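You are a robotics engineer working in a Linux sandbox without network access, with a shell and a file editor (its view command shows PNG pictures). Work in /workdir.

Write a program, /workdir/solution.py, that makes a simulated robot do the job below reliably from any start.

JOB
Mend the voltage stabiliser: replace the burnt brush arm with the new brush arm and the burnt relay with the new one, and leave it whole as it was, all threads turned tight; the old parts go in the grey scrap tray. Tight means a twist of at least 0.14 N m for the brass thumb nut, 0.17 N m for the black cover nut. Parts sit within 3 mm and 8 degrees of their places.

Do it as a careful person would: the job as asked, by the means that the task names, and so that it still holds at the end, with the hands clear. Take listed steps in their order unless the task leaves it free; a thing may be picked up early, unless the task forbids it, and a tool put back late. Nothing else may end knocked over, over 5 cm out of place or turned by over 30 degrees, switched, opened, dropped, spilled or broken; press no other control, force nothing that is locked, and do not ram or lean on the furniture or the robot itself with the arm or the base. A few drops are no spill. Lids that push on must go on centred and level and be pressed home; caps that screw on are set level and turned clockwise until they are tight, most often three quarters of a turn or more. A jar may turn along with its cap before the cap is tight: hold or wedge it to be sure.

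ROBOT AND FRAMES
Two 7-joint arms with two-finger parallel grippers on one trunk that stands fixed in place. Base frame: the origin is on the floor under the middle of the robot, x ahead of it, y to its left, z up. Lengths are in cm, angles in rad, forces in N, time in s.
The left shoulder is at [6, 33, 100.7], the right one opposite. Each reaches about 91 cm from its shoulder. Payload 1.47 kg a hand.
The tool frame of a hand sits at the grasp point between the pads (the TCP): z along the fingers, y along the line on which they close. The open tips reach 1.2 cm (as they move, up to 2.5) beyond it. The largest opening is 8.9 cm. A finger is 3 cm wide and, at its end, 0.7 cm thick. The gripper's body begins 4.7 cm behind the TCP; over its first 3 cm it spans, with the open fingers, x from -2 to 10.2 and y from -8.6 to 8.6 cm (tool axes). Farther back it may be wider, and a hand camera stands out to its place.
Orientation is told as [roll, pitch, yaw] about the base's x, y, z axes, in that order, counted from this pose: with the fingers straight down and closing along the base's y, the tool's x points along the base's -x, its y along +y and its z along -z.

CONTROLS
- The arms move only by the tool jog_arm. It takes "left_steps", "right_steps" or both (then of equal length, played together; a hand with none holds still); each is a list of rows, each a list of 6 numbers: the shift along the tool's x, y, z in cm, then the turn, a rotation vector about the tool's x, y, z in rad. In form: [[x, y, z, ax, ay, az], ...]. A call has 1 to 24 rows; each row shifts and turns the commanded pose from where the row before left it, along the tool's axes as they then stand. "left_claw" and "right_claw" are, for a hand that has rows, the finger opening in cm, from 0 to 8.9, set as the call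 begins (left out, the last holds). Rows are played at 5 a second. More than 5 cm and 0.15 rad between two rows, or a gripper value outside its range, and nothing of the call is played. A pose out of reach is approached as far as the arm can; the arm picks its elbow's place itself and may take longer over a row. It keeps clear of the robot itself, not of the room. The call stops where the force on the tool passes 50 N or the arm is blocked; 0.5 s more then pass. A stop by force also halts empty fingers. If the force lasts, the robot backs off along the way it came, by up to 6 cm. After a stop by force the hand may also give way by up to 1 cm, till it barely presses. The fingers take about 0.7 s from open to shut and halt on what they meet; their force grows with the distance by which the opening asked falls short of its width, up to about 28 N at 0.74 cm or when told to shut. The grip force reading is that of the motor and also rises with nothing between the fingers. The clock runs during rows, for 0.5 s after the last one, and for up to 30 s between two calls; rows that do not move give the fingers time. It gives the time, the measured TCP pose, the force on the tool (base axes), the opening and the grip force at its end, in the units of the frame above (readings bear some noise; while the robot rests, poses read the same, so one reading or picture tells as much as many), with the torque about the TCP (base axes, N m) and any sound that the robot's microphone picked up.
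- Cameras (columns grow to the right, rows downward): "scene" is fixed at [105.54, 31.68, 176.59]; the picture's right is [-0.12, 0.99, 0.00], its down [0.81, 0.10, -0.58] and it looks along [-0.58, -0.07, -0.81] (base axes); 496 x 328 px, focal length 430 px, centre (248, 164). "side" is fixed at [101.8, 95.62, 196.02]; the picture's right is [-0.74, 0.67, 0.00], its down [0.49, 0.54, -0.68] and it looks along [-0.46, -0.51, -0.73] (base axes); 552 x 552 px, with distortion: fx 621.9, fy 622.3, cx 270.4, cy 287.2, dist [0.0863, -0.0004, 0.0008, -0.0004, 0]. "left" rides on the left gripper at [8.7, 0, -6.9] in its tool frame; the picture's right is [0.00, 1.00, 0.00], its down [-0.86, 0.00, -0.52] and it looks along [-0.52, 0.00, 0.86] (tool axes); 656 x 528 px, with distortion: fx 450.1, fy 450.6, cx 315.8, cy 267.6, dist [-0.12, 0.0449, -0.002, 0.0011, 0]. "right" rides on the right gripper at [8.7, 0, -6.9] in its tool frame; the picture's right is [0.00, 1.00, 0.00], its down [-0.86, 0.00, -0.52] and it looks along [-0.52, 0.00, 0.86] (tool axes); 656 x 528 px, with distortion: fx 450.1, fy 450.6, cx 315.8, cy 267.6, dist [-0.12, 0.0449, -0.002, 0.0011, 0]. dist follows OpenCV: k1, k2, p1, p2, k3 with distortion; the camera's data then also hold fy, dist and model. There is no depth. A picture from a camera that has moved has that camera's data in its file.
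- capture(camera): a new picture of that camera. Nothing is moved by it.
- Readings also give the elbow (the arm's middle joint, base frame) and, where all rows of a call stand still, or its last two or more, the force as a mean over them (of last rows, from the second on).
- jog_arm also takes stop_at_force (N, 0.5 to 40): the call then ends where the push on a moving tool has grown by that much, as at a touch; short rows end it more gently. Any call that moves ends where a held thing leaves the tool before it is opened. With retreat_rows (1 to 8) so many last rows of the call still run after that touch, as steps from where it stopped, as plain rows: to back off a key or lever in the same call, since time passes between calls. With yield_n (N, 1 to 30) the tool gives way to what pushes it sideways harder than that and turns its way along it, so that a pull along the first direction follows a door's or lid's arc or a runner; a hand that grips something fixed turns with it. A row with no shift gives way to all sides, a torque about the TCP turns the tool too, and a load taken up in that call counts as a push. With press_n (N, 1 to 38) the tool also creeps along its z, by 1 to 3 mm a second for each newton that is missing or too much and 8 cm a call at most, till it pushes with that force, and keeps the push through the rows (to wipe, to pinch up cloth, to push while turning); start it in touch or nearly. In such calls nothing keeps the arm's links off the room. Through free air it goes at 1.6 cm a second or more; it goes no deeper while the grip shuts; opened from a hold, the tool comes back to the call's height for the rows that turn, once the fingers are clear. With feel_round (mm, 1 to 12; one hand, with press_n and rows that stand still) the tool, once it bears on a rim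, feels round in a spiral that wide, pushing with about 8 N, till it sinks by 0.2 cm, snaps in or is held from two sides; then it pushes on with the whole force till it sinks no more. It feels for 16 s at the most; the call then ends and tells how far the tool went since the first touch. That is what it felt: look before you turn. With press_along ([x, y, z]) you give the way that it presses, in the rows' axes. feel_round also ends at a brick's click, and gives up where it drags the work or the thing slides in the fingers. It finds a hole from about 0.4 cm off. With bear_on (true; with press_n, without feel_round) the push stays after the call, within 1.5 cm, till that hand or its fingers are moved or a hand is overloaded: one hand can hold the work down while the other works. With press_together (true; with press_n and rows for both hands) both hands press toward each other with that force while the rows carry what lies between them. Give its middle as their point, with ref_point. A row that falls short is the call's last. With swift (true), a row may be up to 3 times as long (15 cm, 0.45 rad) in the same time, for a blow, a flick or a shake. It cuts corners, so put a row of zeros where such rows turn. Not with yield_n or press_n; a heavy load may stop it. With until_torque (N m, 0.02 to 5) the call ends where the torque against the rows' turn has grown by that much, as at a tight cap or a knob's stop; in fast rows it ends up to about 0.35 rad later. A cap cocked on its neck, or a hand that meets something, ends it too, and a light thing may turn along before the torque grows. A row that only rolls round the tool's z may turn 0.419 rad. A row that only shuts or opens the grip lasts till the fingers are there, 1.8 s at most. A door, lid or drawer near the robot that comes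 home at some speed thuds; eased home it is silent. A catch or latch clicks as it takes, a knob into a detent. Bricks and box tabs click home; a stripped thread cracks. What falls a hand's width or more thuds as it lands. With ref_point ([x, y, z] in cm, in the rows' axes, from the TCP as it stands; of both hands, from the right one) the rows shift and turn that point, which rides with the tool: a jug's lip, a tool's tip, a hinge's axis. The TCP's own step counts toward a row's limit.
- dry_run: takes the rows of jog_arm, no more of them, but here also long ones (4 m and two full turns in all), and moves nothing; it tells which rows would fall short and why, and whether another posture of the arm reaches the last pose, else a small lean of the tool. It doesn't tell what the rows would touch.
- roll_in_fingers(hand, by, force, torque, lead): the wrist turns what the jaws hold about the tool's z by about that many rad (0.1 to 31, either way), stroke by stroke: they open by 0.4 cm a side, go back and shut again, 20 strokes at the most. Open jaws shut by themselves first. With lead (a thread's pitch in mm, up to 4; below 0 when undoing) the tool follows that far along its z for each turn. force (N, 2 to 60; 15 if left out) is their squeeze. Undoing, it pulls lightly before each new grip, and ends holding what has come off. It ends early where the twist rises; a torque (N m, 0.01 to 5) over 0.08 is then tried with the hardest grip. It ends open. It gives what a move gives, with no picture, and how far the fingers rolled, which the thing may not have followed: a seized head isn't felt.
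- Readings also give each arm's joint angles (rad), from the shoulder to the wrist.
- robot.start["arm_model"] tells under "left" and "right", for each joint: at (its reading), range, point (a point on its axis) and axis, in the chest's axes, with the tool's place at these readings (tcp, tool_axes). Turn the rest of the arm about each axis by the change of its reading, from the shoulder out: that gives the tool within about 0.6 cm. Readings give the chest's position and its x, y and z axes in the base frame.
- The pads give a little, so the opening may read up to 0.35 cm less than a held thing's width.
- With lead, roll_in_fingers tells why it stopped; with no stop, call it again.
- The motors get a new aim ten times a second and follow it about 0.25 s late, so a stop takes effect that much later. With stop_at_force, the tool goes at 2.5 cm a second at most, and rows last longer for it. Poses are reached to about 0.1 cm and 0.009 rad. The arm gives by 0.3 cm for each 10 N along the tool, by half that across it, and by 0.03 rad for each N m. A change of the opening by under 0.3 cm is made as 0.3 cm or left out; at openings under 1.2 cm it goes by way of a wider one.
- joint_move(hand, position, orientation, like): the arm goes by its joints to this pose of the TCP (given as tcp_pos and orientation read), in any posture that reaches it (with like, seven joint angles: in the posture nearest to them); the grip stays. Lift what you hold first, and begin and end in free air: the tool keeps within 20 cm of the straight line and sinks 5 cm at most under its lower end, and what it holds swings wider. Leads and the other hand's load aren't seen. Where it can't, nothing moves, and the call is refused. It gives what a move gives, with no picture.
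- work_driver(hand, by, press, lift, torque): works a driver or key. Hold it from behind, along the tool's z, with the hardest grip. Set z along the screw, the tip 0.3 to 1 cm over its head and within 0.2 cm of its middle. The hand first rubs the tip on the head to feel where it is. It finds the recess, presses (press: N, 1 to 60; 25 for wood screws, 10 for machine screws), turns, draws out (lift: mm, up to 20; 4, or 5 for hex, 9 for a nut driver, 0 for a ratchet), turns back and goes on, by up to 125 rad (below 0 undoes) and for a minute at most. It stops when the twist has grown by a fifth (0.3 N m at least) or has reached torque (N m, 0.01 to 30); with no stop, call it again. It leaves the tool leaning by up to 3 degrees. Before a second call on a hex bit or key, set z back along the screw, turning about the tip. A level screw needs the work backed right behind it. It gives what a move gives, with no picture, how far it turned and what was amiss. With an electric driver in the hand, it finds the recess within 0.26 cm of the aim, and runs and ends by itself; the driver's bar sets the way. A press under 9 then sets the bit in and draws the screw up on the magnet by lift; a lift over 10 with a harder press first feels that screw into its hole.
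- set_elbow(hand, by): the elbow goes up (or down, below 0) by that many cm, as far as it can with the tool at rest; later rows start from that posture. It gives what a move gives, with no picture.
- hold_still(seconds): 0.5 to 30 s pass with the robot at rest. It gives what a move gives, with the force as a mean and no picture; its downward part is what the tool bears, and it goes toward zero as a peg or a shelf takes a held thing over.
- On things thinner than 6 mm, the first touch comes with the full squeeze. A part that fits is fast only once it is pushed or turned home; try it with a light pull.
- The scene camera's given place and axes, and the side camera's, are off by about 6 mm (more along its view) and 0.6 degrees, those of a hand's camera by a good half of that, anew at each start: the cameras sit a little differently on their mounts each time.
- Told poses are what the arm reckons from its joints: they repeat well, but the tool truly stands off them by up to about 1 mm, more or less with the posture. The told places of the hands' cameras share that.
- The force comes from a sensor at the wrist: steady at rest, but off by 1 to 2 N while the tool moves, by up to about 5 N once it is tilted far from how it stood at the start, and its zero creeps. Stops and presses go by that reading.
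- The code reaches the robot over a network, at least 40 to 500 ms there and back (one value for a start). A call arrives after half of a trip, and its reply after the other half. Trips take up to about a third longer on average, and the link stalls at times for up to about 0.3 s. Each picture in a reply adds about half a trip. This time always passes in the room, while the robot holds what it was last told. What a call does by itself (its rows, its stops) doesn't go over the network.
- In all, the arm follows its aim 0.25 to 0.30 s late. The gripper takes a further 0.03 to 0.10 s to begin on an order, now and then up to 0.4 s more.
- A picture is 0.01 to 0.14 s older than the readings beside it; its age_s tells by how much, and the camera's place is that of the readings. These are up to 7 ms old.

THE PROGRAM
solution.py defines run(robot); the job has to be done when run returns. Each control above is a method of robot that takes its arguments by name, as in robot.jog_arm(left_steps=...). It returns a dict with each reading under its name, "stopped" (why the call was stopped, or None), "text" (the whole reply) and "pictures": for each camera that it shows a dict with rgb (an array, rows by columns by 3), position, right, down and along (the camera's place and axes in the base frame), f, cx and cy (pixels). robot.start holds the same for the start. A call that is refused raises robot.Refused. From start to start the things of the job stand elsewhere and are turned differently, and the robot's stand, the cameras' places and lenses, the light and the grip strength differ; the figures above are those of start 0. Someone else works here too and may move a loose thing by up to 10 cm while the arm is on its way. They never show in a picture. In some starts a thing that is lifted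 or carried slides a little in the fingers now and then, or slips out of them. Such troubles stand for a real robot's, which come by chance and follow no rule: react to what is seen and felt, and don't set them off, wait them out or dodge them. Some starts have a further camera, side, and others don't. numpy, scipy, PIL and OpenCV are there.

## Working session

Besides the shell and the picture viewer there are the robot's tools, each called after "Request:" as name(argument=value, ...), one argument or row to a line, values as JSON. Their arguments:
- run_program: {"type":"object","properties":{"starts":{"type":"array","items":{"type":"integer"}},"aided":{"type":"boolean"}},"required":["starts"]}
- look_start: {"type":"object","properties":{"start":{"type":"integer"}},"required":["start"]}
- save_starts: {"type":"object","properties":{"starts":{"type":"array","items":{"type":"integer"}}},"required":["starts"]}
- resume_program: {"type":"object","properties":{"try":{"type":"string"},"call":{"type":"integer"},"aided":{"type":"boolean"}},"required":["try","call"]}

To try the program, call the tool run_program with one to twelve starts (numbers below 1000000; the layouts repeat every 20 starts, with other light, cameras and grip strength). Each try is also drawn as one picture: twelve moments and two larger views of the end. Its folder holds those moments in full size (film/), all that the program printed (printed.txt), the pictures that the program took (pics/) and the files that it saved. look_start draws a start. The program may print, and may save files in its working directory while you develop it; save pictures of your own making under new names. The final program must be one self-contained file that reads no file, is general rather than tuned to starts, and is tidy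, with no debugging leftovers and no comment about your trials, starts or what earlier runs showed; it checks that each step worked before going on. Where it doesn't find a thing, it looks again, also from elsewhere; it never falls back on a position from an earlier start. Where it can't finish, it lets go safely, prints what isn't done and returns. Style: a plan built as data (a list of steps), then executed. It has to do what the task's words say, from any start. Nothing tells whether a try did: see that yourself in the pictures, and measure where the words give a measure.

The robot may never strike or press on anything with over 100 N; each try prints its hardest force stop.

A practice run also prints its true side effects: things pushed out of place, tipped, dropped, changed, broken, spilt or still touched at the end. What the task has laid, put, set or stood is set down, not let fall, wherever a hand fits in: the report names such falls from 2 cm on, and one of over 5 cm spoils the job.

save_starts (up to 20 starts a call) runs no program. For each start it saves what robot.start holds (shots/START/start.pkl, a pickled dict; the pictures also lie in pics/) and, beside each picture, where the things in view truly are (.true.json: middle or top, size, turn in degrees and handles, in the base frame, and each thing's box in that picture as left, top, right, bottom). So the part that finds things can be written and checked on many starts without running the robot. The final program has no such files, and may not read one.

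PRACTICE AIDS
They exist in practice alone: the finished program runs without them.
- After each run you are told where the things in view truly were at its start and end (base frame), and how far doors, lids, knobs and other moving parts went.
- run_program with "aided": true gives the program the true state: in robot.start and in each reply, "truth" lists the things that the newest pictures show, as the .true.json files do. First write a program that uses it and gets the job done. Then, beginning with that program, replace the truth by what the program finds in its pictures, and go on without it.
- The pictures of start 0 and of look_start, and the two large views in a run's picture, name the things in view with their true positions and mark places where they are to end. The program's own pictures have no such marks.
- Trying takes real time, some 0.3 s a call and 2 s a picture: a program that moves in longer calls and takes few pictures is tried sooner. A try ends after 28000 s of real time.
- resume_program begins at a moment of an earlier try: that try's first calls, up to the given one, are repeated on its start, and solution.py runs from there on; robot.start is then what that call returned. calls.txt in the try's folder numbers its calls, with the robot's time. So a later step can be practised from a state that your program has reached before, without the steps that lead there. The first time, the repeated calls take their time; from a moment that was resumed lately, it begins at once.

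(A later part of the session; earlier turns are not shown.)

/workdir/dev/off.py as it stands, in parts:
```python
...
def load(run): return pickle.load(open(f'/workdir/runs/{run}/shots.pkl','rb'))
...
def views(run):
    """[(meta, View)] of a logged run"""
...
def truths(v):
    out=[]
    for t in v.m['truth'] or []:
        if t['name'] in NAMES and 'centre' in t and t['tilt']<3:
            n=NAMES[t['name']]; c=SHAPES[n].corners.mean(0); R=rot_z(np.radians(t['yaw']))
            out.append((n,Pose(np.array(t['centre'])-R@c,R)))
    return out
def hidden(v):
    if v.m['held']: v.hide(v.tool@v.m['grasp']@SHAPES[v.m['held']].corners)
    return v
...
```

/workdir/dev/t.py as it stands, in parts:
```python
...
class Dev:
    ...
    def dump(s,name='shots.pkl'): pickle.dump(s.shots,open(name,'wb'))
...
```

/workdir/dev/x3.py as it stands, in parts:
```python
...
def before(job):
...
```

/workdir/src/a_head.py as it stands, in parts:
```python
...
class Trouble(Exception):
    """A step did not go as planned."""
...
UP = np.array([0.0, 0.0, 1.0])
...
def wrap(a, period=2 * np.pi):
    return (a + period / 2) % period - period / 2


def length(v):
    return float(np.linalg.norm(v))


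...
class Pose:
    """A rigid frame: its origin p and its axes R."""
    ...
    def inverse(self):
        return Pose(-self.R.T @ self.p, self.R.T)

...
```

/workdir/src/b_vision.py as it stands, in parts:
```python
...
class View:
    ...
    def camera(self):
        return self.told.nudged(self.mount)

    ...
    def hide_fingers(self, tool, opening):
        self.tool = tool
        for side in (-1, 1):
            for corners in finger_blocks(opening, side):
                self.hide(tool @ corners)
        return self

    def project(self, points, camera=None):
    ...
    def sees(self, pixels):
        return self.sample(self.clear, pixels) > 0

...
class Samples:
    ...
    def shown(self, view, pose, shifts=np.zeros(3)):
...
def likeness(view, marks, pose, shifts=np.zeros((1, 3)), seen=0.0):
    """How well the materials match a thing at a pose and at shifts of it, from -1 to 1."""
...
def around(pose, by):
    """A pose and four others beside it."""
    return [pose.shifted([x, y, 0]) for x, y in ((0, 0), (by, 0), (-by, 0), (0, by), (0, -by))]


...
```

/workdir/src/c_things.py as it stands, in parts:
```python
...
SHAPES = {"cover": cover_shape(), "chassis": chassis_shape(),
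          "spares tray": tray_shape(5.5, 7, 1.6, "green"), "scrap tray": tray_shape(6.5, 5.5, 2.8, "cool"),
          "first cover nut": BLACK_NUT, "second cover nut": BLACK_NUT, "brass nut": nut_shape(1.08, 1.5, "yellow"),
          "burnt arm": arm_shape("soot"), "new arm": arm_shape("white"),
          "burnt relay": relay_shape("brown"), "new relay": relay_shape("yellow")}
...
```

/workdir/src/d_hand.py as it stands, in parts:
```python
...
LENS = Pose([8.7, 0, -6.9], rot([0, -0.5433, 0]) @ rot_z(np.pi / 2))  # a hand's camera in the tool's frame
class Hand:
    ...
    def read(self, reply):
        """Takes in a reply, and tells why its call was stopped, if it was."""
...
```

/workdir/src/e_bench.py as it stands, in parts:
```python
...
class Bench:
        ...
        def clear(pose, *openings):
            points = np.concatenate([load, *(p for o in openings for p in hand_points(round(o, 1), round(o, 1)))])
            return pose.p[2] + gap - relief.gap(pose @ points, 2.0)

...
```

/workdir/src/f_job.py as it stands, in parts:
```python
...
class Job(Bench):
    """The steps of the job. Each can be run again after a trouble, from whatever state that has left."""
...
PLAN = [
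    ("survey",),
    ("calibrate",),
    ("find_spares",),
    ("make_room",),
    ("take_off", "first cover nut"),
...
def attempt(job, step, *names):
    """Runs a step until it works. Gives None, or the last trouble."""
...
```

```bash
cd /workdir; cat dev/build.py dev/spy.py dev/off.py dev/g4.py dev/g10.py dev/x0.py
```

```text
import sys,glob,base64,argparse
a=argparse.ArgumentParser(); a.add_argument('--final',action='store_true'); a.add_argument('--ck'); a.add_argument('--first',type=int); a.add_argument('--last',type=int); a.add_argument('--extra'); a.add_argument('-v',action='store_true')
a=a.parse_args()
s=''.join(open(f).read() for f in sorted(glob.glob('/workdir/src/?_*.py')))
if not a.final:
    ck=''
    if a.ck:
        run,i=a.ck.split(':'); f=glob.glob(f'/workdir/runs/{run}*/ck{int(i):02d}_*.pkl')[0]; ck=base64.b64encode(open(f,'rb').read()).decode(); print(f)
    s+=f'\nCHECKPOINT={ck!r}\nFIRST={a.first}\nLAST={a.last}\nVERBOSE={a.v}\n'+open('/workdir/dev/spy.py').read()
    if a.extra: s+=open(a.extra).read()
compile(s,'solution.py','exec')
open('/workdir/solution.py','w').write(s)


# ================= development wrapper
import pickle as _pk, base64 as _b64, sys as _sys, types as _types, time as _time, traceback as _tb
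np.set_printoptions(precision=2, suppress=True, linewidth=200)
_mod = _types.ModuleType("solmod"); _sys.modules["solmod"] = _mod
for _c in (Pose, Linkage, Hand, Job, Samples):
    _c.__module__ = "solmod"; _c.__qualname__ = _c.__name__; setattr(_mod, _c.__name__, _c)
_L = open("log.txt", "w", buffering=1)
_S = dict(n=0, t=0, truth={}, job=None, views=[])
def _sp(p): return "None" if p is None else f"({p.p[0]:.2f},{p.p[1]:.2f},{p.p[2]:.2f} y{np.degrees(p.yaw):.1f} t{np.degrees(p.tilt):.1f})"
def _log(*a): print(*a, file=_L)
class _Spy:
    def __init__(s, robot): s.r = robot; s.start = robot.start; s.Refused = robot.Refused
    def __getattr__(s, name):
        f = getattr(s.r, name)
        def call(**kw):
            try: rep = f(**kw)
            except s.r.Refused as e:
                _log(f"  #{_S['n']} {name} REFUSED {e}"); raise
            _S["n"] += 1; _S["t"] = rep.get("time", _S["t"])
            h = kw.get("hand") or ("right" if "right_steps" in kw else "left")
            a = {k.replace(h + "_", ""): (f"{len(v)}:{np.round(np.sum(v, 0), 2).tolist()}".replace(" ", "").replace("0.0,", "0,").replace("-0,", "0,") if k.endswith("steps") else v) for k, v in kw.items() if k not in ("like", "orientation", "position", "hand")}
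            out = ""
            if h + "_tcp_pos" in rep:
                g = lambda k: str(rep.get(h + "_" + k)).replace(" ", "")
                out = f"{h[0]} p{g('tcp_pos')} F{g('mean force') if h + '_mean force' in rep else g('contact_force')} Tz{rep[h + '_wrist_torque'][2]} w{g('width')} q3,7={rep[h + '_joint angles'][2]},{rep[h + '_joint angles'][6]}"
            extra = " | ".join(l for l in rep.get("text", "").split("\n") if l and not l.startswith(("left_", "right_", "chest", "time", "left joints", "right joints"))) if name != "capture" else ""
            _log(f"  #{_S['n']} t{_S['t']} {name} {' '.join(f'{k}={v}' for k, v in a.items())} -> {out} {'STOP' if rep.get('stopped') else ''} {extra[:260]}")
            if name == "capture":
                pic = rep["pictures"][kw["camera"]]; job = _S["job"]
                hand = getattr(job, kw["camera"], None)
                _S["views"].append(dict(n=_S["n"], cam=kw["camera"], pic={k: v for k, v in pic.items() if k != "rgb"}, opening=hand and hand.opening, gain=hand and hand.gain, mount=hand and hand.mount.copy(),
                    lens=hand and (hand.lens.p, hand.lens.R), at={k: (p.p, p.R) for k, p in job.at.items()}, held=job.held, grasp=job.grasp and (job.grasp.p, job.grasp.R), truth=rep.get("truth")))
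                for t in rep.get("truth") or []:
                    if "centre" in t and t["name"].split()[-1] in ("nut", "arm", "relay", "cover", "stabiliser", "tray"):
                        key = t["name"]; val = (*t["centre"], t["yaw"], t["tilt"]); old = _S["truth"].setdefault(key, [])
                        if val not in old[-3:]: old.append(val); _log("       TRUE", key, *val)
            return rep
        return call
_match = match
def match(view, shape, starts, *a, **k):
    pose, grade = _match(view, shape, starts, *a, **k)
    name = [n for n, s in SHAPES.items() if s is shape]
    _log(f"     match {name[0] if name else '?'} n{len(starts)} {_sp(starts[0]) if starts else ''} -> {_sp(pose)} g{grade:.2f}")
    return pose, grade
_print = print
def print(*a, **k):
    if k: return _print(*a, **k)
    _print("PRINT", *a, file=_L)
    if VERBOSE: _print(*a)
def _hook(job, index, step):
    _S["job"] = job
    _log(f"STEP {index} {step} call {_S['n']} t{_S['t']} bench {job.bench:.2f} mount {np.round(job.left.mount, 4).tolist()}")
    r = job.robot
    job.robot = job.left.robot = job.right.robot = None
    open(f"ck{index:02d}_{_S['n']}.pkl", "wb").write(_pk.dumps((index, _S["n"], job)))
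    job.robot = job.left.robot = job.right.robot = r
    _pk.dump(_S["views"], open("views.pkl", "wb"))
def run(robot):
    spy = _Spy(robot); first = 0; step, names = 'extra', ''
    if CHECKPOINT:
        first, _S["n"], job = _pk.loads(_b64.b64decode(CHECKPOINT))
        job.robot = job.left.robot = job.right.robot = spy
        first = FIRST if FIRST is not None else first
    else:
        job = Job(spy)
    try:
        _S['job'] = job
        if 'before' in globals(): before(job)
        for index, (step, *names) in list(enumerate(PLAN))[first:LAST]:
            _hook(job, index, (step, *names))
            getattr(job, step)(*names)
        _hook(job, len(PLAN) if LAST is None else LAST, "end")
        if "extra" in globals(): extra(job)
    except Exception as e:
        _log(_tb.format_exc()); _print("FAILED", step, names, repr(e)[:200])
    _pk.dump(_S["views"], open("views.pkl", "wb"))
    spy.hold_still(seconds=0.5)
    _print("calls", _S["n"], "time", _S["t"])
import pickle,time,glob,sys,json
for f in ('a_head.py','b_vision.py','c_things.py','d_hand.py'): exec(open('/workdir/src/'+f).read())
from PIL import Image,ImageDraw
np.set_printoptions(precision=3,suppress=True,linewidth=160)
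def load(run): return pickle.load(open(f'/workdir/runs/{run}/shots.pkl','rb'))
import types
def gain_of(d,cam):
    j=json.load(open(f'{d}/pics/000_{cam}.json')); rgb=np.array(Image.open(f'{d}/pics/000_{cam}.png').convert('RGB'))
    v=View({**j,'rgb':rgb}); cam_in_tool=Pose([8.7,0,-6.9],np.array([[0,1,0],[-.857,0,-.516],[-.516,0,.857]]).T); tool=v.told@cam_in_tool.inverse()
    return finger_gain(v.hide_fingers(tool,8.89))
def mkview(s,mount=None,run='007_start0'):
    h=s['cam']; st=s['state']
    if h not in('left','right'): return room_view(s['pic'])
    v=View(s['pic'],mount,gain_of('/workdir/runs/'+run,h))
    return v.hide_fingers(Pose(st[h+'_tcp_pos'],Rotation.from_euler('xyz',st[h+'_orientation']).as_matrix()@DOWN),st[h+'_width'])
def tru(shots,name):
    for s in shots:
        for t in s['truth'] or []:
            if t['name']==name: return t
def draw(view,items,scale=1,crop=None,mask=True):
    im=np.clip(view.rgb,0,255).astype(np.uint8).copy()
    if mask: im[view.clear==0]=im[view.clear==0]//2+np.array([0,0,60],np.uint8)
    x0,y0=0,0
    if crop is not None:
        if np.isscalar(crop):
            o,p=items[0]; c=view.project(p@o.points.mean(0)); x0,y0=int(np.clip(c[0]-crop/2,0,max(0,im.shape[1]-crop))),int(np.clip(c[1]-crop/2,0,max(0,im.shape[0]-crop))); crop=(x0,y0,x0+crop,y0+crop)
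        x0,y0=crop[:2]; im=im[crop[1]:crop[3],crop[0]:crop[2]]
    im=cv2.resize(im,None,fx=scale,fy=scale,interpolation=cv2.INTER_CUBIC if scale>=1 else cv2.INTER_AREA)
    for o,p in items:
        if p is None: continue
        px=view.project(p@o.points)[o.shown(view,p)]
        for x,y in (px-[x0,y0]+0.5)*scale-0.5: cv2.circle(im,(int(round(x)),int(round(y))),1 if scale>1.5 else 0,(0,255,255),-1)
    return im
def sheet(ims,cols,name='/workdir/pics/m.png',labels=None):
    h=max(i.shape[0] for i in ims);w=max(i.shape[1] for i in ims)
    W=Image.new('RGB',(w*cols,h*((len(ims)+cols-1)//cols)))
    for k,i in enumerate(ims):
        im=Image.fromarray(i)
        if labels: ImageDraw.Draw(im).text((3,3),str(labels[k]),fill=(255,255,0))
        W.paste(im,(k%cols*w,k//cols*h))
    W.save(name)
def sp(p): return 'None' if p is None else f"({p.p[0]:.2f},{p.p[1]:.2f},{p.p[2]:.2f} y{np.degrees(p.yaw):.1f} t{np.degrees(p.tilt):.1f})"
def views(run):
    """[(meta, View)] of a logged run"""
    d=glob.glob(f'/workdir/runs/{run}')[0]; M=pickle.load(open(d+'/views.pkl','rb')); out=[]
    J=[(f,json.load(open(f))) for f in sorted(glob.glob(d+'/pics/*.json'),key=lambda f:int(f.split('/')[-1].split('_')[0])) if 'true' not in f and '/000_' not in f]
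    k=0; G={}
    for m in M:
        while not (J[k][0].endswith(m['cam']+'.json') and np.allclose(J[k][1]['position'],m['pic']['position'],atol=0.006)): k+=1
        rgb=np.array(Image.open(J[k][0][:-4]+'png').convert('RGB')); k+=1
        if m['lens']:
            v=View({**m['pic'],'rgb':rgb},m['mount'],(m['gain'] if 'gain' in m else gain_of(d,m['cam']))); v.hide_fingers(v.told@Pose(*m['lens']).inverse(),m['opening'])
        else: v=room_view({**m['pic'],'rgb':rgb})
        m['at']={k_:Pose(*p) for k_,p in m['at'].items()}; m['grasp']=m['grasp'] and Pose(*m['grasp'])
        v.m=m; out.append(v)
    return out
def parts(view,marks,pose):
    px=view.project(pose@marks.points); c=view.sees(px)&marks.shown(view,pose); v=view.materials(marks.cue,px)
    return {k:(round(float(v[(marks.cue==k)&c].mean()),2) if ((marks.cue==k)&c).any() else None,int(((marks.cue==k)&c).sum())) for k in sorted(set(marks.cue))}
def chroma(c):
    t=c.sum()+40; return f"[{t-40:3.0f} w{(c[0]-c[1])/t:+.3f} y{(c[1]-c[2])/t:+.3f}]"

def fitgeom(views,make,g,pose,free=(0,1,5),reaches=(6,4,3,2,2),calibrate=False,fixed=()):
    from scipy.optimize import least_squares
    keys=[k for k in g if k not in fixed]; free=list(free); g=dict(g)
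    for reach in reaches:
        o=make(**g); tr=[trace(v,o,pose,reach) for v in views]; n=len(o.points)
        def un(x):
            gg={**g,**{k:g[k]+d for k,d in zip(keys,x)}}
            st=np.zeros(6); st[free]=x[len(keys):len(keys)+len(free)]
            return gg,pose.nudged(st)
        def res(x):
            gg,p=un(x); pts=make(**gg).points
            if len(pts)!=n: pts=o.points
            return np.concatenate([w*np.sum(nn*(v.project(p@pts[i],v.told.nudged(v.mount+(x[-6:] if calibrate else 0)))-f),1) for v,(i,f,nn,w) in zip(views,tr)]+[x*0.5])
        r=least_squares(res,np.zeros(len(keys)+len(free)+6*calibrate),loss='cauchy',f_scale=max(.4,reach/6),diff_step=None)
        g,pose=un(r.x)
        if calibrate: views[0].mount+=r.x[-6:]
    return {k:round(float(v),3) for k,v in g.items()},pose,np.median(np.abs(r.fun))
NAMES={'voltage stabiliser':'chassis','new brush arm':'new arm','red steel cover':'cover','new relay':'new relay','brass thumb nut':'brass nut','black cover nut':'first cover nut','burnt brush arm':'burnt arm','burnt relay':'burnt relay','green spares tray':'spares tray','grey scrap tray':'scrap tray'}
def truths(v):
    out=[]
    for t in v.m['truth'] or []:
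        if t['name'] in NAMES and 'centre' in t and t['tilt']<3:
            n=NAMES[t['name']]; c=SHAPES[n].corners.mean(0); R=rot_z(np.radians(t['yaw']))
            out.append((n,Pose(np.array(t['centre'])-R@c,R)))
    return out
def hidden(v):
    if v.m['held']: v.hide(v.tool@v.m['grasp']@SHAPES[v.m['held']].corners)
    return v
def ortho(v,frame,z,xr,yr,s=28):
    xs,ys=np.arange(xr[0],xr[1],1/s),np.arange(yr[1],yr[0],-1/s)
    P=np.dstack([*np.meshgrid(xs,ys),np.full((len(ys),len(xs)),z)])
    px=v.project(frame@P).astype(np.float32)
    im=np.clip(cv2.remap(v.rgb,px,None,cv2.INTER_CUBIC)*1.15,0,255).astype(np.uint8)
    for x in range(int(np.ceil(xr[0])),int(xr[1])+1):
        for y in range(int(np.ceil(yr[0])),int(yr[1])+1):
            cv2.circle(im,(int((x-xr[0])*s),int((yr[1]-y)*s)),2 if x%5==0 and y%5==0 else 1,(255,0,255) if x==0 or y==0 else (0,255,255),-1)
    return im
from off import *
ims=[]
def test(tag,V,T):
    for name,tn in (('cover','red steel cover'),('spares tray','green spares tray'),('scrap tray','grey scrap tray')):
        t=T(tn); out=[]; t0=time.time(); sh=SHAPES[name]
        for v in V:
            seed=upright(55,10,76)
            p,g=spot(v,sh,seed,55,(0,1,2,5))
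            c=p@sh.corners.mean(0) if p else None
            out.append('-' if p is None else f"{g:.2f} e{np.hypot(*(c[:2]-t['centre'][:2])):.1f} z{p.p[2]-seed.p[2]:.1f}")
        print(tag,name[:6],' | '.join(out),round(time.time()-t0,1))
for s in (0,1,2,3):
    V=views(f'009_start{s}')[:5]; test(s,V,lambda n:[t for v in V for t in v.m['truth'] if t['name']==n][0])
    ims+=[(np.dstack([V[k].cue('wood')]*3)*255).astype(np.uint8)[::2,::2] for k in(0,2,4)]
for s in (4,21,42,68,97):
    A=load(f'007_start{s}'); V=[mkview(a,None,f'007_start{s}') for a in A[:4]]; test(s,V,lambda n:tru(A,n))
sheet(ims,4)
from off import *
import copy
names=sys.argv[2].split(',') if len(sys.argv)>2 else None
rows={}
for run in sys.argv[1].split(','):
  V=views(run)
  for v in V:
    if v.tool is None or not v.mount.any(): continue
    T=truths(v); dz=v.m['at']['spares tray'].p[2]-76
    for n,p in T:
        if names and n not in names: continue
        if n=='chassis' and 'chassis' not in v.m['at']: continue
        S=SHAPES[n]; p=p.raised(dz); w=copy.copy(v); w.clear=v.clear.copy()
        held=v.m['held'] and SHAPES[v.m['held']] is S and length((v.tool@v.m['grasp']).p-p.p)<1.5
        if not held: hidden(w)
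        px=w.project(p@S.edges.points)[S.edges.shown(w,p)]
        vis=w.sees(px).mean()
        if vis<0.3 or ((p.p-w.camera.p)@w.camera.R[:,2])<5: continue
        q,g=match(w,S,around(p,0.25))
        qq,sh,_=fit([w],S.edges,p,(0,1,5) if S.period else (0,1))
        rows.setdefault(n,[]).append(f"  {run[-1]}#{v.m['n']:3d} {'H' if held else ' '} d{length(p.p-w.camera.p):3.0f} vis{vis:.2f} g{g:.2f} share{sh:.2f} "+(f"{(q.p-p.p)[:2].round(2)} {np.degrees(wrap(q.yaw-p.yaw)):.1f}" if q else 'None')+f" {parts(w,S.marks,p)}".replace("'",""))
for n in rows: print(n); print('\n'.join(rows[n]))

def true_pose(job,name):
    job.left.view()
    T=[t for t in _S["views"][-1]["truth"] if t["name"]==name]
    return [(*t['centre'],t['yaw'],t['tilt']) for t in T]
def said(r): return ' | '.join(l for l in r['text'].split('\n') if l and not l.startswith(("left_","right_","chest","time","left joints","right joints"))).replace('the left tool went since the first touch','').replace('; the commanded pose is now the measured one','').replace('stopped in row 2 (left hand):','')[:200]
def spiral(job,width,press,n=2,**k):
    h=job.left; t=_S['t']
    r=job.robot.jog_arm(left_steps=[STILL]*n,press_n=press,feel_round=width,**k); h.read(r)
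    return round(_S['t']-t,1),said(r)
```

```bash
cd /workdir; cat > dev/spy.py <<'EOF'


# ================= development wrapper
import pickle as _pk, base64 as _b64, sys as _sys, types as _types, time as _time, traceback as _tb
np.set_printoptions(precision=2, suppress=True, linewidth=200)
_mod = _types.ModuleType("solmod"); _sys.modules["solmod"] = _mod
for _c in (Pose, Linkage, Hand, Bench, Job, Samples, Grip, Shape, Relief):
    _c.__module__ = "solmod"; _c.__qualname__ = _c.__name__; setattr(_mod, _c.__name__, _c)
_L = open("log.txt", "w", buffering=1)
_S = dict(n=0, t=0, truth={}, job=None, views=[], cpu=_time.process_time())
def _sp(p): return "None" if p is None else f"({p.p[0]:.2f},{p.p[1]:.2f},{p.p[2]:.2f} y{np.degrees(p.yaw):.1f} t{np.degrees(p.tilt):.1f})"
def _log(*a): _print(*a, file=_L)
class _Spy:
    def __init__(s, robot): s.r = robot; s.start = robot.start; s.Refused = robot.Refused
    def __getattr__(s, name):
        f = getattr(s.r, name)
        def call(**kw):
            cpu = _time.process_time() - _S["cpu"]
            if cpu > 1.5: _log(f"     cpu {cpu:.1f}")
            try: rep = f(**kw)
            except s.r.Refused as e:
                _log(f"  #{_S['n']} {name} REFUSED {e}"); raise
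            _S["n"] += 1; _S["t"] = rep.get("time", _S["t"])
            h = kw.get("hand") or ("right" if "right_steps" in kw else "left")
            a = {k.replace(h + "_", ""): (f"{len(v)}:{np.round(np.sum(v, 0), 2).tolist()}".replace(" ", "").replace("0.0,", "0,").replace("-0,", "0,") if k.endswith("steps") else np.round(v, 2).tolist() if isinstance(v, (list, float)) else v) for k, v in kw.items() if k not in ("like", "orientation", "position", "hand")}
            out = ""
            if h + "_tcp_pos" in rep:
                g = lambda k: str(rep.get(h + "_" + k)).replace(" ", "")
                out = f"{h[0]} p{g('tcp_pos')} F{g('mean force') if h + '_mean force' in rep else g('contact_force')} Tz{rep[h + '_wrist_torque'][2]} w{g('width')} q3,7={rep[h + '_joint angles'][2]},{rep[h + '_joint angles'][6]}"
            extra = " | ".join(l for l in rep.get("text", "").split("\n") if l and not l.startswith(("left_", "right_", "chest", "time", "left joints", "right joints"))) if name != "capture" else ""
            who = [fr.name for fr in _tb.extract_stack()[-7:-1] if fr.name not in ("jog", "follow", "arrive", "call", "<listcomp>", "run", "attempt", "<module>")][-2:]
            _log(f"  #{_S['n']} t{_S['t']} {'>'.join(who)} {name if name != 'jog_arm' else ''} {' '.join(f'{k}={v}' for k, v in a.items())} -> {out} {'STOP' if rep.get('stopped') else ''} {extra[:260]}")
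            if name == "capture":
                pic = rep["pictures"][kw["camera"]]; job = _S["job"]
                hand = getattr(job, kw["camera"], None)
                _S["views"].append(dict(n=_S["n"], cam=kw["camera"], pic={k: v for k, v in pic.items() if k != "rgb"}, opening=hand and hand.opening, gain=hand and hand.gain, mount=hand and hand.mount.copy(),
                    lens=hand and (LENS.p, LENS.R), at={k: (p.p, p.R) for k, p in job.at.items()}, held=job.held, grasp=job.grasp and (job.grasp.p, job.grasp.R), truth=rep.get("truth"), level=job.level, fitted=set(job.fitted)))
                for t in rep.get("truth") or []:
                    if "centre" in t and t["name"].split()[-1] in ("nut", "arm", "relay", "cover", "stabiliser", "tray"):
                        key = t["name"]; val = (*t["centre"], t["yaw"], t["tilt"]); old = _S["truth"].setdefault(key, [])
                        if val not in old[-3:]: old.append(val); _log("       TRUE", key, *val)
            _S["cpu"] = _time.process_time()
            return rep
        return call
_match = match
def match(views, shape, starts, *a, **k):
    pose, grade = _match(views, shape, starts, *a, **k)
    name = [n for n, s in SHAPES.items() if s is shape]
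    _log(f"     match {name[0] if name else '?'} n{len(starts)} {_sp(starts[0]) if starts else ''} -> {_sp(pose)} mid{(pose @ shape.middle).round(2).tolist() if pose else ''} g{grade:.2f}")
    return pose, grade
_print = print
def print(*a, **k):
    if k: return _print(*a, **k)
    _print("PRINT", *a, file=_L); _print(*a)
def _hook(job, index, step):
    _S["job"] = job
    _log(f"STEP {index} {step} call {_S['n']} t{_S['t']} level {job.level:.2f} mount {np.round(job.left.mount, 4).tolist()}")
    r = job.robot
    job.robot = job.left.robot = job.right.robot = None
    open(f"ck{index:02d}_{_S['n']}.pkl", "wb").write(_pk.dumps((index, _S["n"], job)))
    job.robot = job.left.robot = job.right.robot = r
    _pk.dump(_S["views"], open("views.pkl", "wb"))
def _init(self, *a):
    Exception.__init__(self, *a)
    _log("TROUBLE", *a, "@", ">".join(fr.name for fr in _tb.extract_stack()[-7:-1])); _print(f"T#{_S['n']}", *a)
Trouble.__init__ = _init
def run(robot):
    spy = _Spy(robot); first = 0; step = ('extra',)
    if CHECKPOINT:
        first, _S["n"], job = _pk.loads(_b64.b64decode(CHECKPOINT))
        job.robot = job.left.robot = job.right.robot = spy
        first = FIRST if FIRST is not None else first
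    else:
        job = Job(spy)
    try:
        _S['job'] = job
        if 'before' in globals(): before(job)
        for index, step in list(enumerate(PLAN))[first:LAST]:
            _hook(job, index, step)
            trouble = attempt(job, *step)
            if trouble:
                print("GAVE UP", index, step, trouble); attempt(job, "recover"); attempt(job, "withdraw"); break
        else:
            _hook(job, len(PLAN) if LAST is None else LAST, "end")
            if "extra" in globals(): extra(job)
    except Exception as e:
        _log(_tb.format_exc()); _print("FAILED", step, repr(e)[:200])
    _pk.dump(_S["views"], open("views.pkl", "wb"))
    spy.hold_still(seconds=0.5)
    _print("calls", _S["n"], "time", _S["t"])
EOF
python - <<'EOF'
import re
s=open('/workdir/dev/off.py').read()
s=s.replace("for f in ('a_head.py','b_vision.py','c_things.py','d_hand.py'): exec(open('/workdir/src/'+f).read())","for f in sorted(glob.glob('/workdir/src/?_*.py')): exec(compile(open(f).read(),f,'exec'))")
s=s.replace("c=SHAPES[n].corners.mean(0)","c=true_centre(n)").replace("SHAPES[v.m['held']].corners","SHAPES[v.m['held']].points")
s=s.replace("v.hide_fingers(v.told@Pose(*m['lens']).inverse(),m['opening'])","v.hide_fingers(v.told@LENS.inverse(),m['opening'])")
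open('/workdir/dev/off.py','w').write(s)
EOF
grep -n "corners" old/src_v1/c_things.py | head -20; python - <<'EOF'
import json
for t in json.load(open('/workdir/shots/0/pics/000_scene.true.json')): print({k:v for k,v in t.items() if k!='box'}) if isinstance(t,dict) else print(t)
EOF
```

```text
5:# A shape's frame lies at its foot, with x along its long side. `corners` enclose it, `size` is its
7:Shape = namedtuple("Shape", "edges marks corners size period")
time_s
things
```

```bash
cd /workdir; ls shots/0 shots/0/pics; grep -h "TRUE" runs/022_start2/log.txt | head -20; ls runs/*/views.pkl; cat old/src_v1/c_things.py | sed -n 1,200p | grep -n "block(\|drum(" 
```

```text
shots/0:
pics
start.pkl

shots/0/pics:
000_left.json
000_left.png
000_left.true.json
000_right.json
000_right.png
000_right.true.json
000_scene.json
000_scene.png
000_scene.true.json
000_side.json
000_side.png
000_side.true.json
       TRUE voltage stabiliser 51.7 10.1 81.1 -20.0 0
       TRUE new brush arm 50.2 -11.5 77.6 -83.0 0
       TRUE red steel cover 51.7 10.1 82.4 -20.0 0
       TRUE new relay 56.1 -10.7 78.9 -83.0 0
       TRUE black cover nut 59.7 11.5 85.8 -20.0 0
       TRUE black cover nut 43.8 8.7 85.8 -20.0 0
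       TRUE green spares tray 53.1 -11.0 76.8 -83.0 0
       TRUE grey scrap tray 56.7 -27.1 77.4 -97.0 0
       TRUE black cover nut 43.8 8.7 85.8 -48.0 0
       TRUE black cover nut 43.8 8.7 85.8 -55.0 0
       TRUE black cover nut 59.7 11.5 85.8 -20.0 0
       TRUE black cover nut 59.7 11.5 85.8 -40.0 0
       TRUE black cover nut 59.7 11.5 85.8 -42.0 0
       TRUE black cover nut 43.8 8.7 85.8 -55.0 0
runs/009_start0/views.pkl
runs/009_start1/views.pkl
runs/009_start2/views.pkl
runs/009_start3/views.pkl
runs/010_start0/views.pkl
runs/010_start1/views.pkl
runs/010_start2/views.pkl
runs/010_start3/views.pkl
runs/011_start3/views.pkl
runs/012_start3/views.pkl
runs/013_start3/views.pkl
runs/014_start3/views.pkl
runs/015_start3/views.pkl
runs/016_start3/views.pkl
runs/017_start3/views.pkl
runs/018_start3/views.pkl
runs/019_start3/views.pkl
runs/020_start3/views.pkl
runs/021_start3/views.pkl
runs/022_start2/views.pkl
runs/022_start3/views.pkl
20:    return Shape(edges, marks, block((-radius, radius), (-radius, radius), (0, height)), 1.8, 0)
32:    return Shape(edges, marks, block((-0.9, 4), (-0.8, 0.8), (-0.6, 1)), 2.5, 2 * np.pi)
42:    return Shape(edges, marks, block(x, y, (-0.8, 3.3)), 2.4, np.pi)
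52:    return Shape(edges, marks, block(x, y, (0, height)), 8.5, np.pi)
66:    return Shape(edges, marks, block(x, y, (0.8, 12)), 7.0, np.pi)
71:    solids = [block(x, y, (0, WALL_TOP)) for y in sides] + [block((-5.8, 0.6), (-2.8, 3.6), (0, 4.9))]
80:    return Shape(Samples(*walls, *ends, *board, *coil, solids=solids), marks, block(x, (-6, 6), (0, STUD_TOP)), 7.0, 2 * np.pi)
```

```bash
cd /workdir; cat >> dev/off.py <<'EOF'
def true_centre(n):
    P=SHAPES[n].points; return (P.min(0)+P.max(0))/2
EOF
cd dev; sed -i 's/c=p@sh.corners.mean(0) if p else None/c=p@true_centre(name) if p else None/' g4.py; sed -i 's/q,g=match(w,S/q,g=match([w],S/' g10.py; time python g4.py
```

```text
0 cover 0.05 e23.8 z-0.1 | 0.59 e0.5 z-0.8 | 0.88 e0.6 z-0.6 | 0.66 e0.6 z-0.8 | 0.74 e0.4 z1.4 3.4
0 spares 0.95 e0.8 z-1.0 | 0.02 e29.8 z-0.7 | 0.11 e6.1 z-0.2 | 0.92 e0.5 z-0.7 | 0.84 e0.2 z1.0 4.3
0 scrap  0.86 e0.6 z-0.7 | 0.55 e78.3 z0.5 | 0.10 e49.9 z-0.7 | 0.68 e0.5 z-1.2 | 0.76 e0.4 z1.3 4.1
1 cover 0.07 e35.3 z-0.3 | 0.81 e0.7 z0.4 | 0.93 e0.6 z0.3 | 0.72 e0.7 z0.5 | 0.90 e0.3 z-0.6 3.3
1 spares 0.63 e0.9 z-0.5 | 0.13 e2.1 z-0.1 | 0.06 e5.2 z0.3 | 0.92 e0.5 z0.3 | 0.74 e0.6 z-0.2 3.8
1 scrap  0.87 e0.4 z-0.3 | 0.24 e82.5 z-1.4 | 0.10 e51.5 z-1.3 | 0.62 e1.0 z-1.0 | 0.31 e63.1 z0.0 3.8
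2 cover 0.11 e7.2 z-0.6 | 0.17 e46.8 z-1.3 | 0.13 e34.3 z-0.2 | 0.94 e0.2 z0.0 | 0.94 e1.6 z0.5 3.1
2 spares 0.92 e0.3 z-0.4 | - | 0.04 e27.1 z-0.1 | 0.77 e0.1 z-0.1 | 0.93 e1.8 z-0.2 3.7
2 scrap  0.77 e0.2 z-0.6 | 0.34 e72.8 z-0.1 | 0.34 e95.7 z-0.5 | 0.39 e37.4 z1.4 | 0.54 e3.1 z-1.1 4.0
3 cover - | 0.64 e0.1 z-0.8 | 0.93 e0.2 z-0.8 | 0.90 e0.2 z-0.8 | 0.19 e11.4 z-0.1 4.2
3 spares 0.91 e0.3 z-0.3 | 0.03 e11.1 z-0.6 | 0.15 e17.6 z0.0 | 0.99 e0.1 z-0.9 | 0.79 e0.8 z-0.4 4.6
3 scrap  0.73 e0.4 z-0.2 | 0.51 e71.3 z-0.2 | 0.22 e63.7 z-1.0 | 0.50 e0.3 z-1.0 | 0.85 e1.1 z0.6 4.6
4 cover 0.09 e11.2 z-0.4 | 0.61 e0.5 z0.9 | 0.99 e0.1 z-0.3 | 0.07 e20.5 z0.2 2.8
4 spares 0.85 e0.4 z0.0 | 0.30 e5.4 z0.1 | 0.84 e0.4 z-1.0 | 0.64 e2.5 z1.1 3.1
4 scrap  0.78 e1.3 z1.2 | 0.18 e66.9 z1.8 | 0.77 e0.5 z-0.9 | 0.83 e0.3 z-0.0 3.0
21 cover 0.08 e62.0 z-0.3 | 0.95 e0.5 z0.0 | 0.94 e0.6 z-0.6 | 0.06 e60.7 z-0.4 3.4
21 spares 0.92 e0.3 z-0.9 | 0.86 e0.6 z-0.3 | 0.72 e0.4 z-0.6 | 0.69 e0.6 z-0.5 4.1
21 scrap  0.73 e0.3 z-0.6 | 0.75 e1.7 z-2.0 | 0.61 e0.3 z-1.0 | 0.80 e0.5 z-0.4 4.0
42 cover 0.38 e1.7 z-1.1 | 0.71 e0.5 z-0.2 | 0.94 e1.9 z1.5 | 0.02 e17.1 z0.1 2.7
42 spares 0.92 e0.2 z0.2 | 0.32 e10.5 z-1.4 | 0.81 e1.7 z0.7 | 0.66 e2.0 z-1.9 3.0
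42 scrap  0.73 e0.2 z0.3 | 0.32 e41.8 z-1.7 | 0.77 e1.6 z1.2 | 0.90 e0.1 z0.1 2.9
68 cover 0.34 e0.7 z-1.1 | 0.96 e0.2 z-0.2 | 0.89 e0.5 z-0.4 | 0.08 e25.6 z-0.0 2.8
68 spares 0.91 e0.1 z-0.5 | 0.03 e14.1 z0.4 | 0.82 e0.7 z-0.8 | 0.43 e5.4 z-1.4 3.0
68 scrap  0.75 e0.9 z1.0 | 0.24 e50.8 z-0.9 | 0.83 e2.3 z0.1 | 0.99 e0.1 z-0.5 2.9
97 cover 0.24 e10.1 z0.3 | 0.82 e0.5 z-0.0 | 0.46 e1.0 z0.4 | 0.11 e16.7 z-0.6 3.0
97 spares 0.85 e0.1 z-0.7 | 0.32 e0.8 z0.0 | 0.67 e1.0 z1.0 | 0.56 e0.8 z-0.6 3.4
97 scrap  0.74 e0.2 z-0.5 | 0.41 e29.6 z0.3 | 0.50 e0.7 z0.7 | 0.89 e0.0 z-0.5 3.5
real	1m38.484s
user	2m56.932s
sys	0m5.267s
```

```bash
cd /workdir/dev; cat > g15.py <<'EOF'
from off import *
import copy
names=sys.argv[2].split(',') if len(sys.argv)>2 and sys.argv[2] else None
rows={}
for run in sys.argv[1].split(','):
  V=views(run)
  for v in V:
    if v.tool is None or not v.mount.any(): continue
    T=truths(v)
    for n,p in T:
        if names and n not in names: continue
        if n=='chassis' and 'chassis' not in v.m['at']: continue
        if n=='chassis' and 'fitted' in v.m and 'cover' in v.m['fitted']: continue
        S=SHAPES[n]; w=copy.copy(v); w.clear=v.clear.copy()
        held=v.m['held'] and SHAPES[v.m['held']] is S and length((v.tool@v.m['grasp']).p-p.p)<1.5
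        if not held: hidden(w)
        px=w.project(p@S.edges.points)[S.edges.shown(w,p)]
        vis=w.sees(px).mean()
        d=length(p.p-w.camera.p)
        if vis<0.3 or ((p.p-w.camera.p)@w.camera.R[:,2])<5: continue
        q,g=match([w],S,around(p,0.25))
        rows.setdefault((n,bool(held),d<24),[]).append((g,*((q.p-p.p)[:2] if q else (9,9)),np.degrees(wrap(q.yaw-p.yaw)) if q and S.period else 0,likeness(w,S.marks,p)[0],run[-1]+'#'+str(v.m['n'])))
for n in sorted(rows):
    R=rows[n]; a=np.array([r[:5] for r in R]); ok=a[:,0]>=0.5
    print(n,len(R),'g min/med',a[:,0].min().round(2),np.median(a[:,0]).round(2),'like',a[:,4].min().round(2),np.median(a[:,4]).round(2),'bias',a[ok,1:4].mean(0).round(2) if ok.any() else '','sd',a[ok,1:4].std(0).round(2) if ok.any() else '','low:',[f"{r[5]}:{r[0]:.2f}" for r in R if r[0]<0.5][:8])
EOF
time python g15.py 010_start0,010_start1,010_start2,010_start3,016_start3,019_start3,020_start3
```

```text
('brass nut', False, False) 4 g min/med 0.72 0.79 like 0.54 0.84 bias [-0.05 -0.12  0.  ] sd [0.03 0.04 0.  ] low: []
('brass nut', False, True) 33 g min/med 0.49 0.67 like 0.56 0.81 bias [-0.04 -0.14  0.  ] sd [0.08 0.1  0.  ] low: ['3#378:0.50', '3#457:0.49']
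('brass nut', True, True) 5 g min/med 0.62 0.66 like 0.94 0.95 bias [-0.12 -0.03  0.  ] sd [0.04 0.04 0.  ] low: []
('burnt arm', False, False) 3 g min/med 0.51 0.66 like -0.03 0.33 bias [-0.01 -0.12  0.18] sd [0.05 0.05 0.29] low: []
('burnt arm', False, True) 9 g min/med 0.57 0.64 like -0.09 0.38 bias [-0.06 -0.09  0.15] sd [0.08 0.05 0.43] low: []
('burnt relay', False, False) 13 g min/med 0.52 0.81 like 0.14 0.49 bias [-0.06 -0.07  1.08] sd [0.08 0.17 1.03] low: []
('burnt relay', False, True) 21 g min/med 0.41 0.67 like 0.13 0.44 bias [-0.04 -0.05  0.79] sd [0.04 0.08 1.38] low: ['3#244:0.41', '3#365:0.49']
('burnt relay', True, True) 2 g min/med 0.52 0.54 like 0.14 0.14 bias [ 0.03 -0.19  0.44] sd [0.01 0.04 0.03] low: []
('chassis', False, False) 25 g min/med 0.0 0.6 like -0.61 0.38 bias [-0.06 -0.08  0.19] sd [0.04 0.06 0.19] low: ['0#157:0.01', '0#159:0.01', '1#153:0.01', '2#158:0.00', '3#158:0.04', '3#160:0.05', '3#287:0.30', '3#286:0.25']
('chassis', False, True) 35 g min/med 0.0 0.49 like -0.6 0.39 bias [-0.07 -0.08  0.28] sd [0.03 0.04 0.25] low: ['0#167:0.01', '0#180:0.41', '1#155:0.02', '1#159:0.04', '2#160:0.00', '2#168:0.01', '3#163:0.08', '3#244:0.45']
('cover', False, False) 24 g min/med 0.5 0.79 like 0.5 0.7 bias [-0.04 -0.14  0.03] sd [0.07 0.09 0.32] low: ['2#100:0.50']
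('cover', False, True) 9 g min/med 0.5 0.57 like 0.49 0.77 bias [-0.01 -0.07 -0.03] sd [0.06 0.08 0.33] low: ['1#159:0.50']
('first cover nut', False, False) 48 g min/med 0.43 0.83 like 0.11 0.84 bias [-0.06 -0.19  0.  ] sd [0.09 0.13 0.  ] low: ['0#157:0.43']
('first cover nut', False, True) 16 g min/med 0.64 0.74 like 0.4 0.59 bias [-0.1  -0.11  0.  ] sd [0.09 0.08 0.  ] low: []
('new arm', False, False) 19 g min/med 0.53 0.89 like -0.15 0.9 bias [-0.02 -0.04 -0.09] sd [0.07 0.1  0.4 ] low: []
('new arm', False, True) 27 g min/med 0.45 0.7 like -0.05 0.44 bias [-0.02 -0.11  0.26] sd [0.04 0.03 0.92] low: ['3#355:0.46', '3#359:0.46', '3#352:0.45']
('new arm', True, True) 7 g min/med 0.67 0.73 like 0.24 0.49 bias [-0.1  -0.17  0.38] sd [0.03 0.03 0.22] low: []
('new relay', False, False) 16 g min/med 0.7 0.92 like 0.94 0.97 bias [-0.04 -0.08 -0.09] sd [0.08 0.09 0.96] low: []
('new relay', False, True) 9 g min/med 0.51 0.7 like 0.49 0.68 bias [-0.03 -0.05 -0.03] sd [0.07 0.05 1.98] low: []
('new relay', True, True) 7 g min/med 0.48 0.56 like 0.2 0.36 bias [-0.   -0.14 -0.54] sd [0.05 0.07 1.02] low: ['3#457:0.48']
('scrap tray', False, False) 9 g min/med 0.62 0.79 like 0.48 0.68 bias [-0.01  0.09  0.07] sd [0.08 0.07 0.26] low: []
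('spares tray', False, False) 22 g min/med 0.49 0.68 like 0.55 0.96 bias [-0.04 -0.05 -0.06] sd [0.1  0.13 0.37] low: ['2#37:0.49']
('spares tray', False, True) 6 g min/med 0.53 0.61 like 0.58 0.66 bias [ 0.02 -0.12 -0.39] sd [0.09 0.04 0.13] low: []
real	0m19.666s
user	0m19.389s
sys	0m0.360s
```

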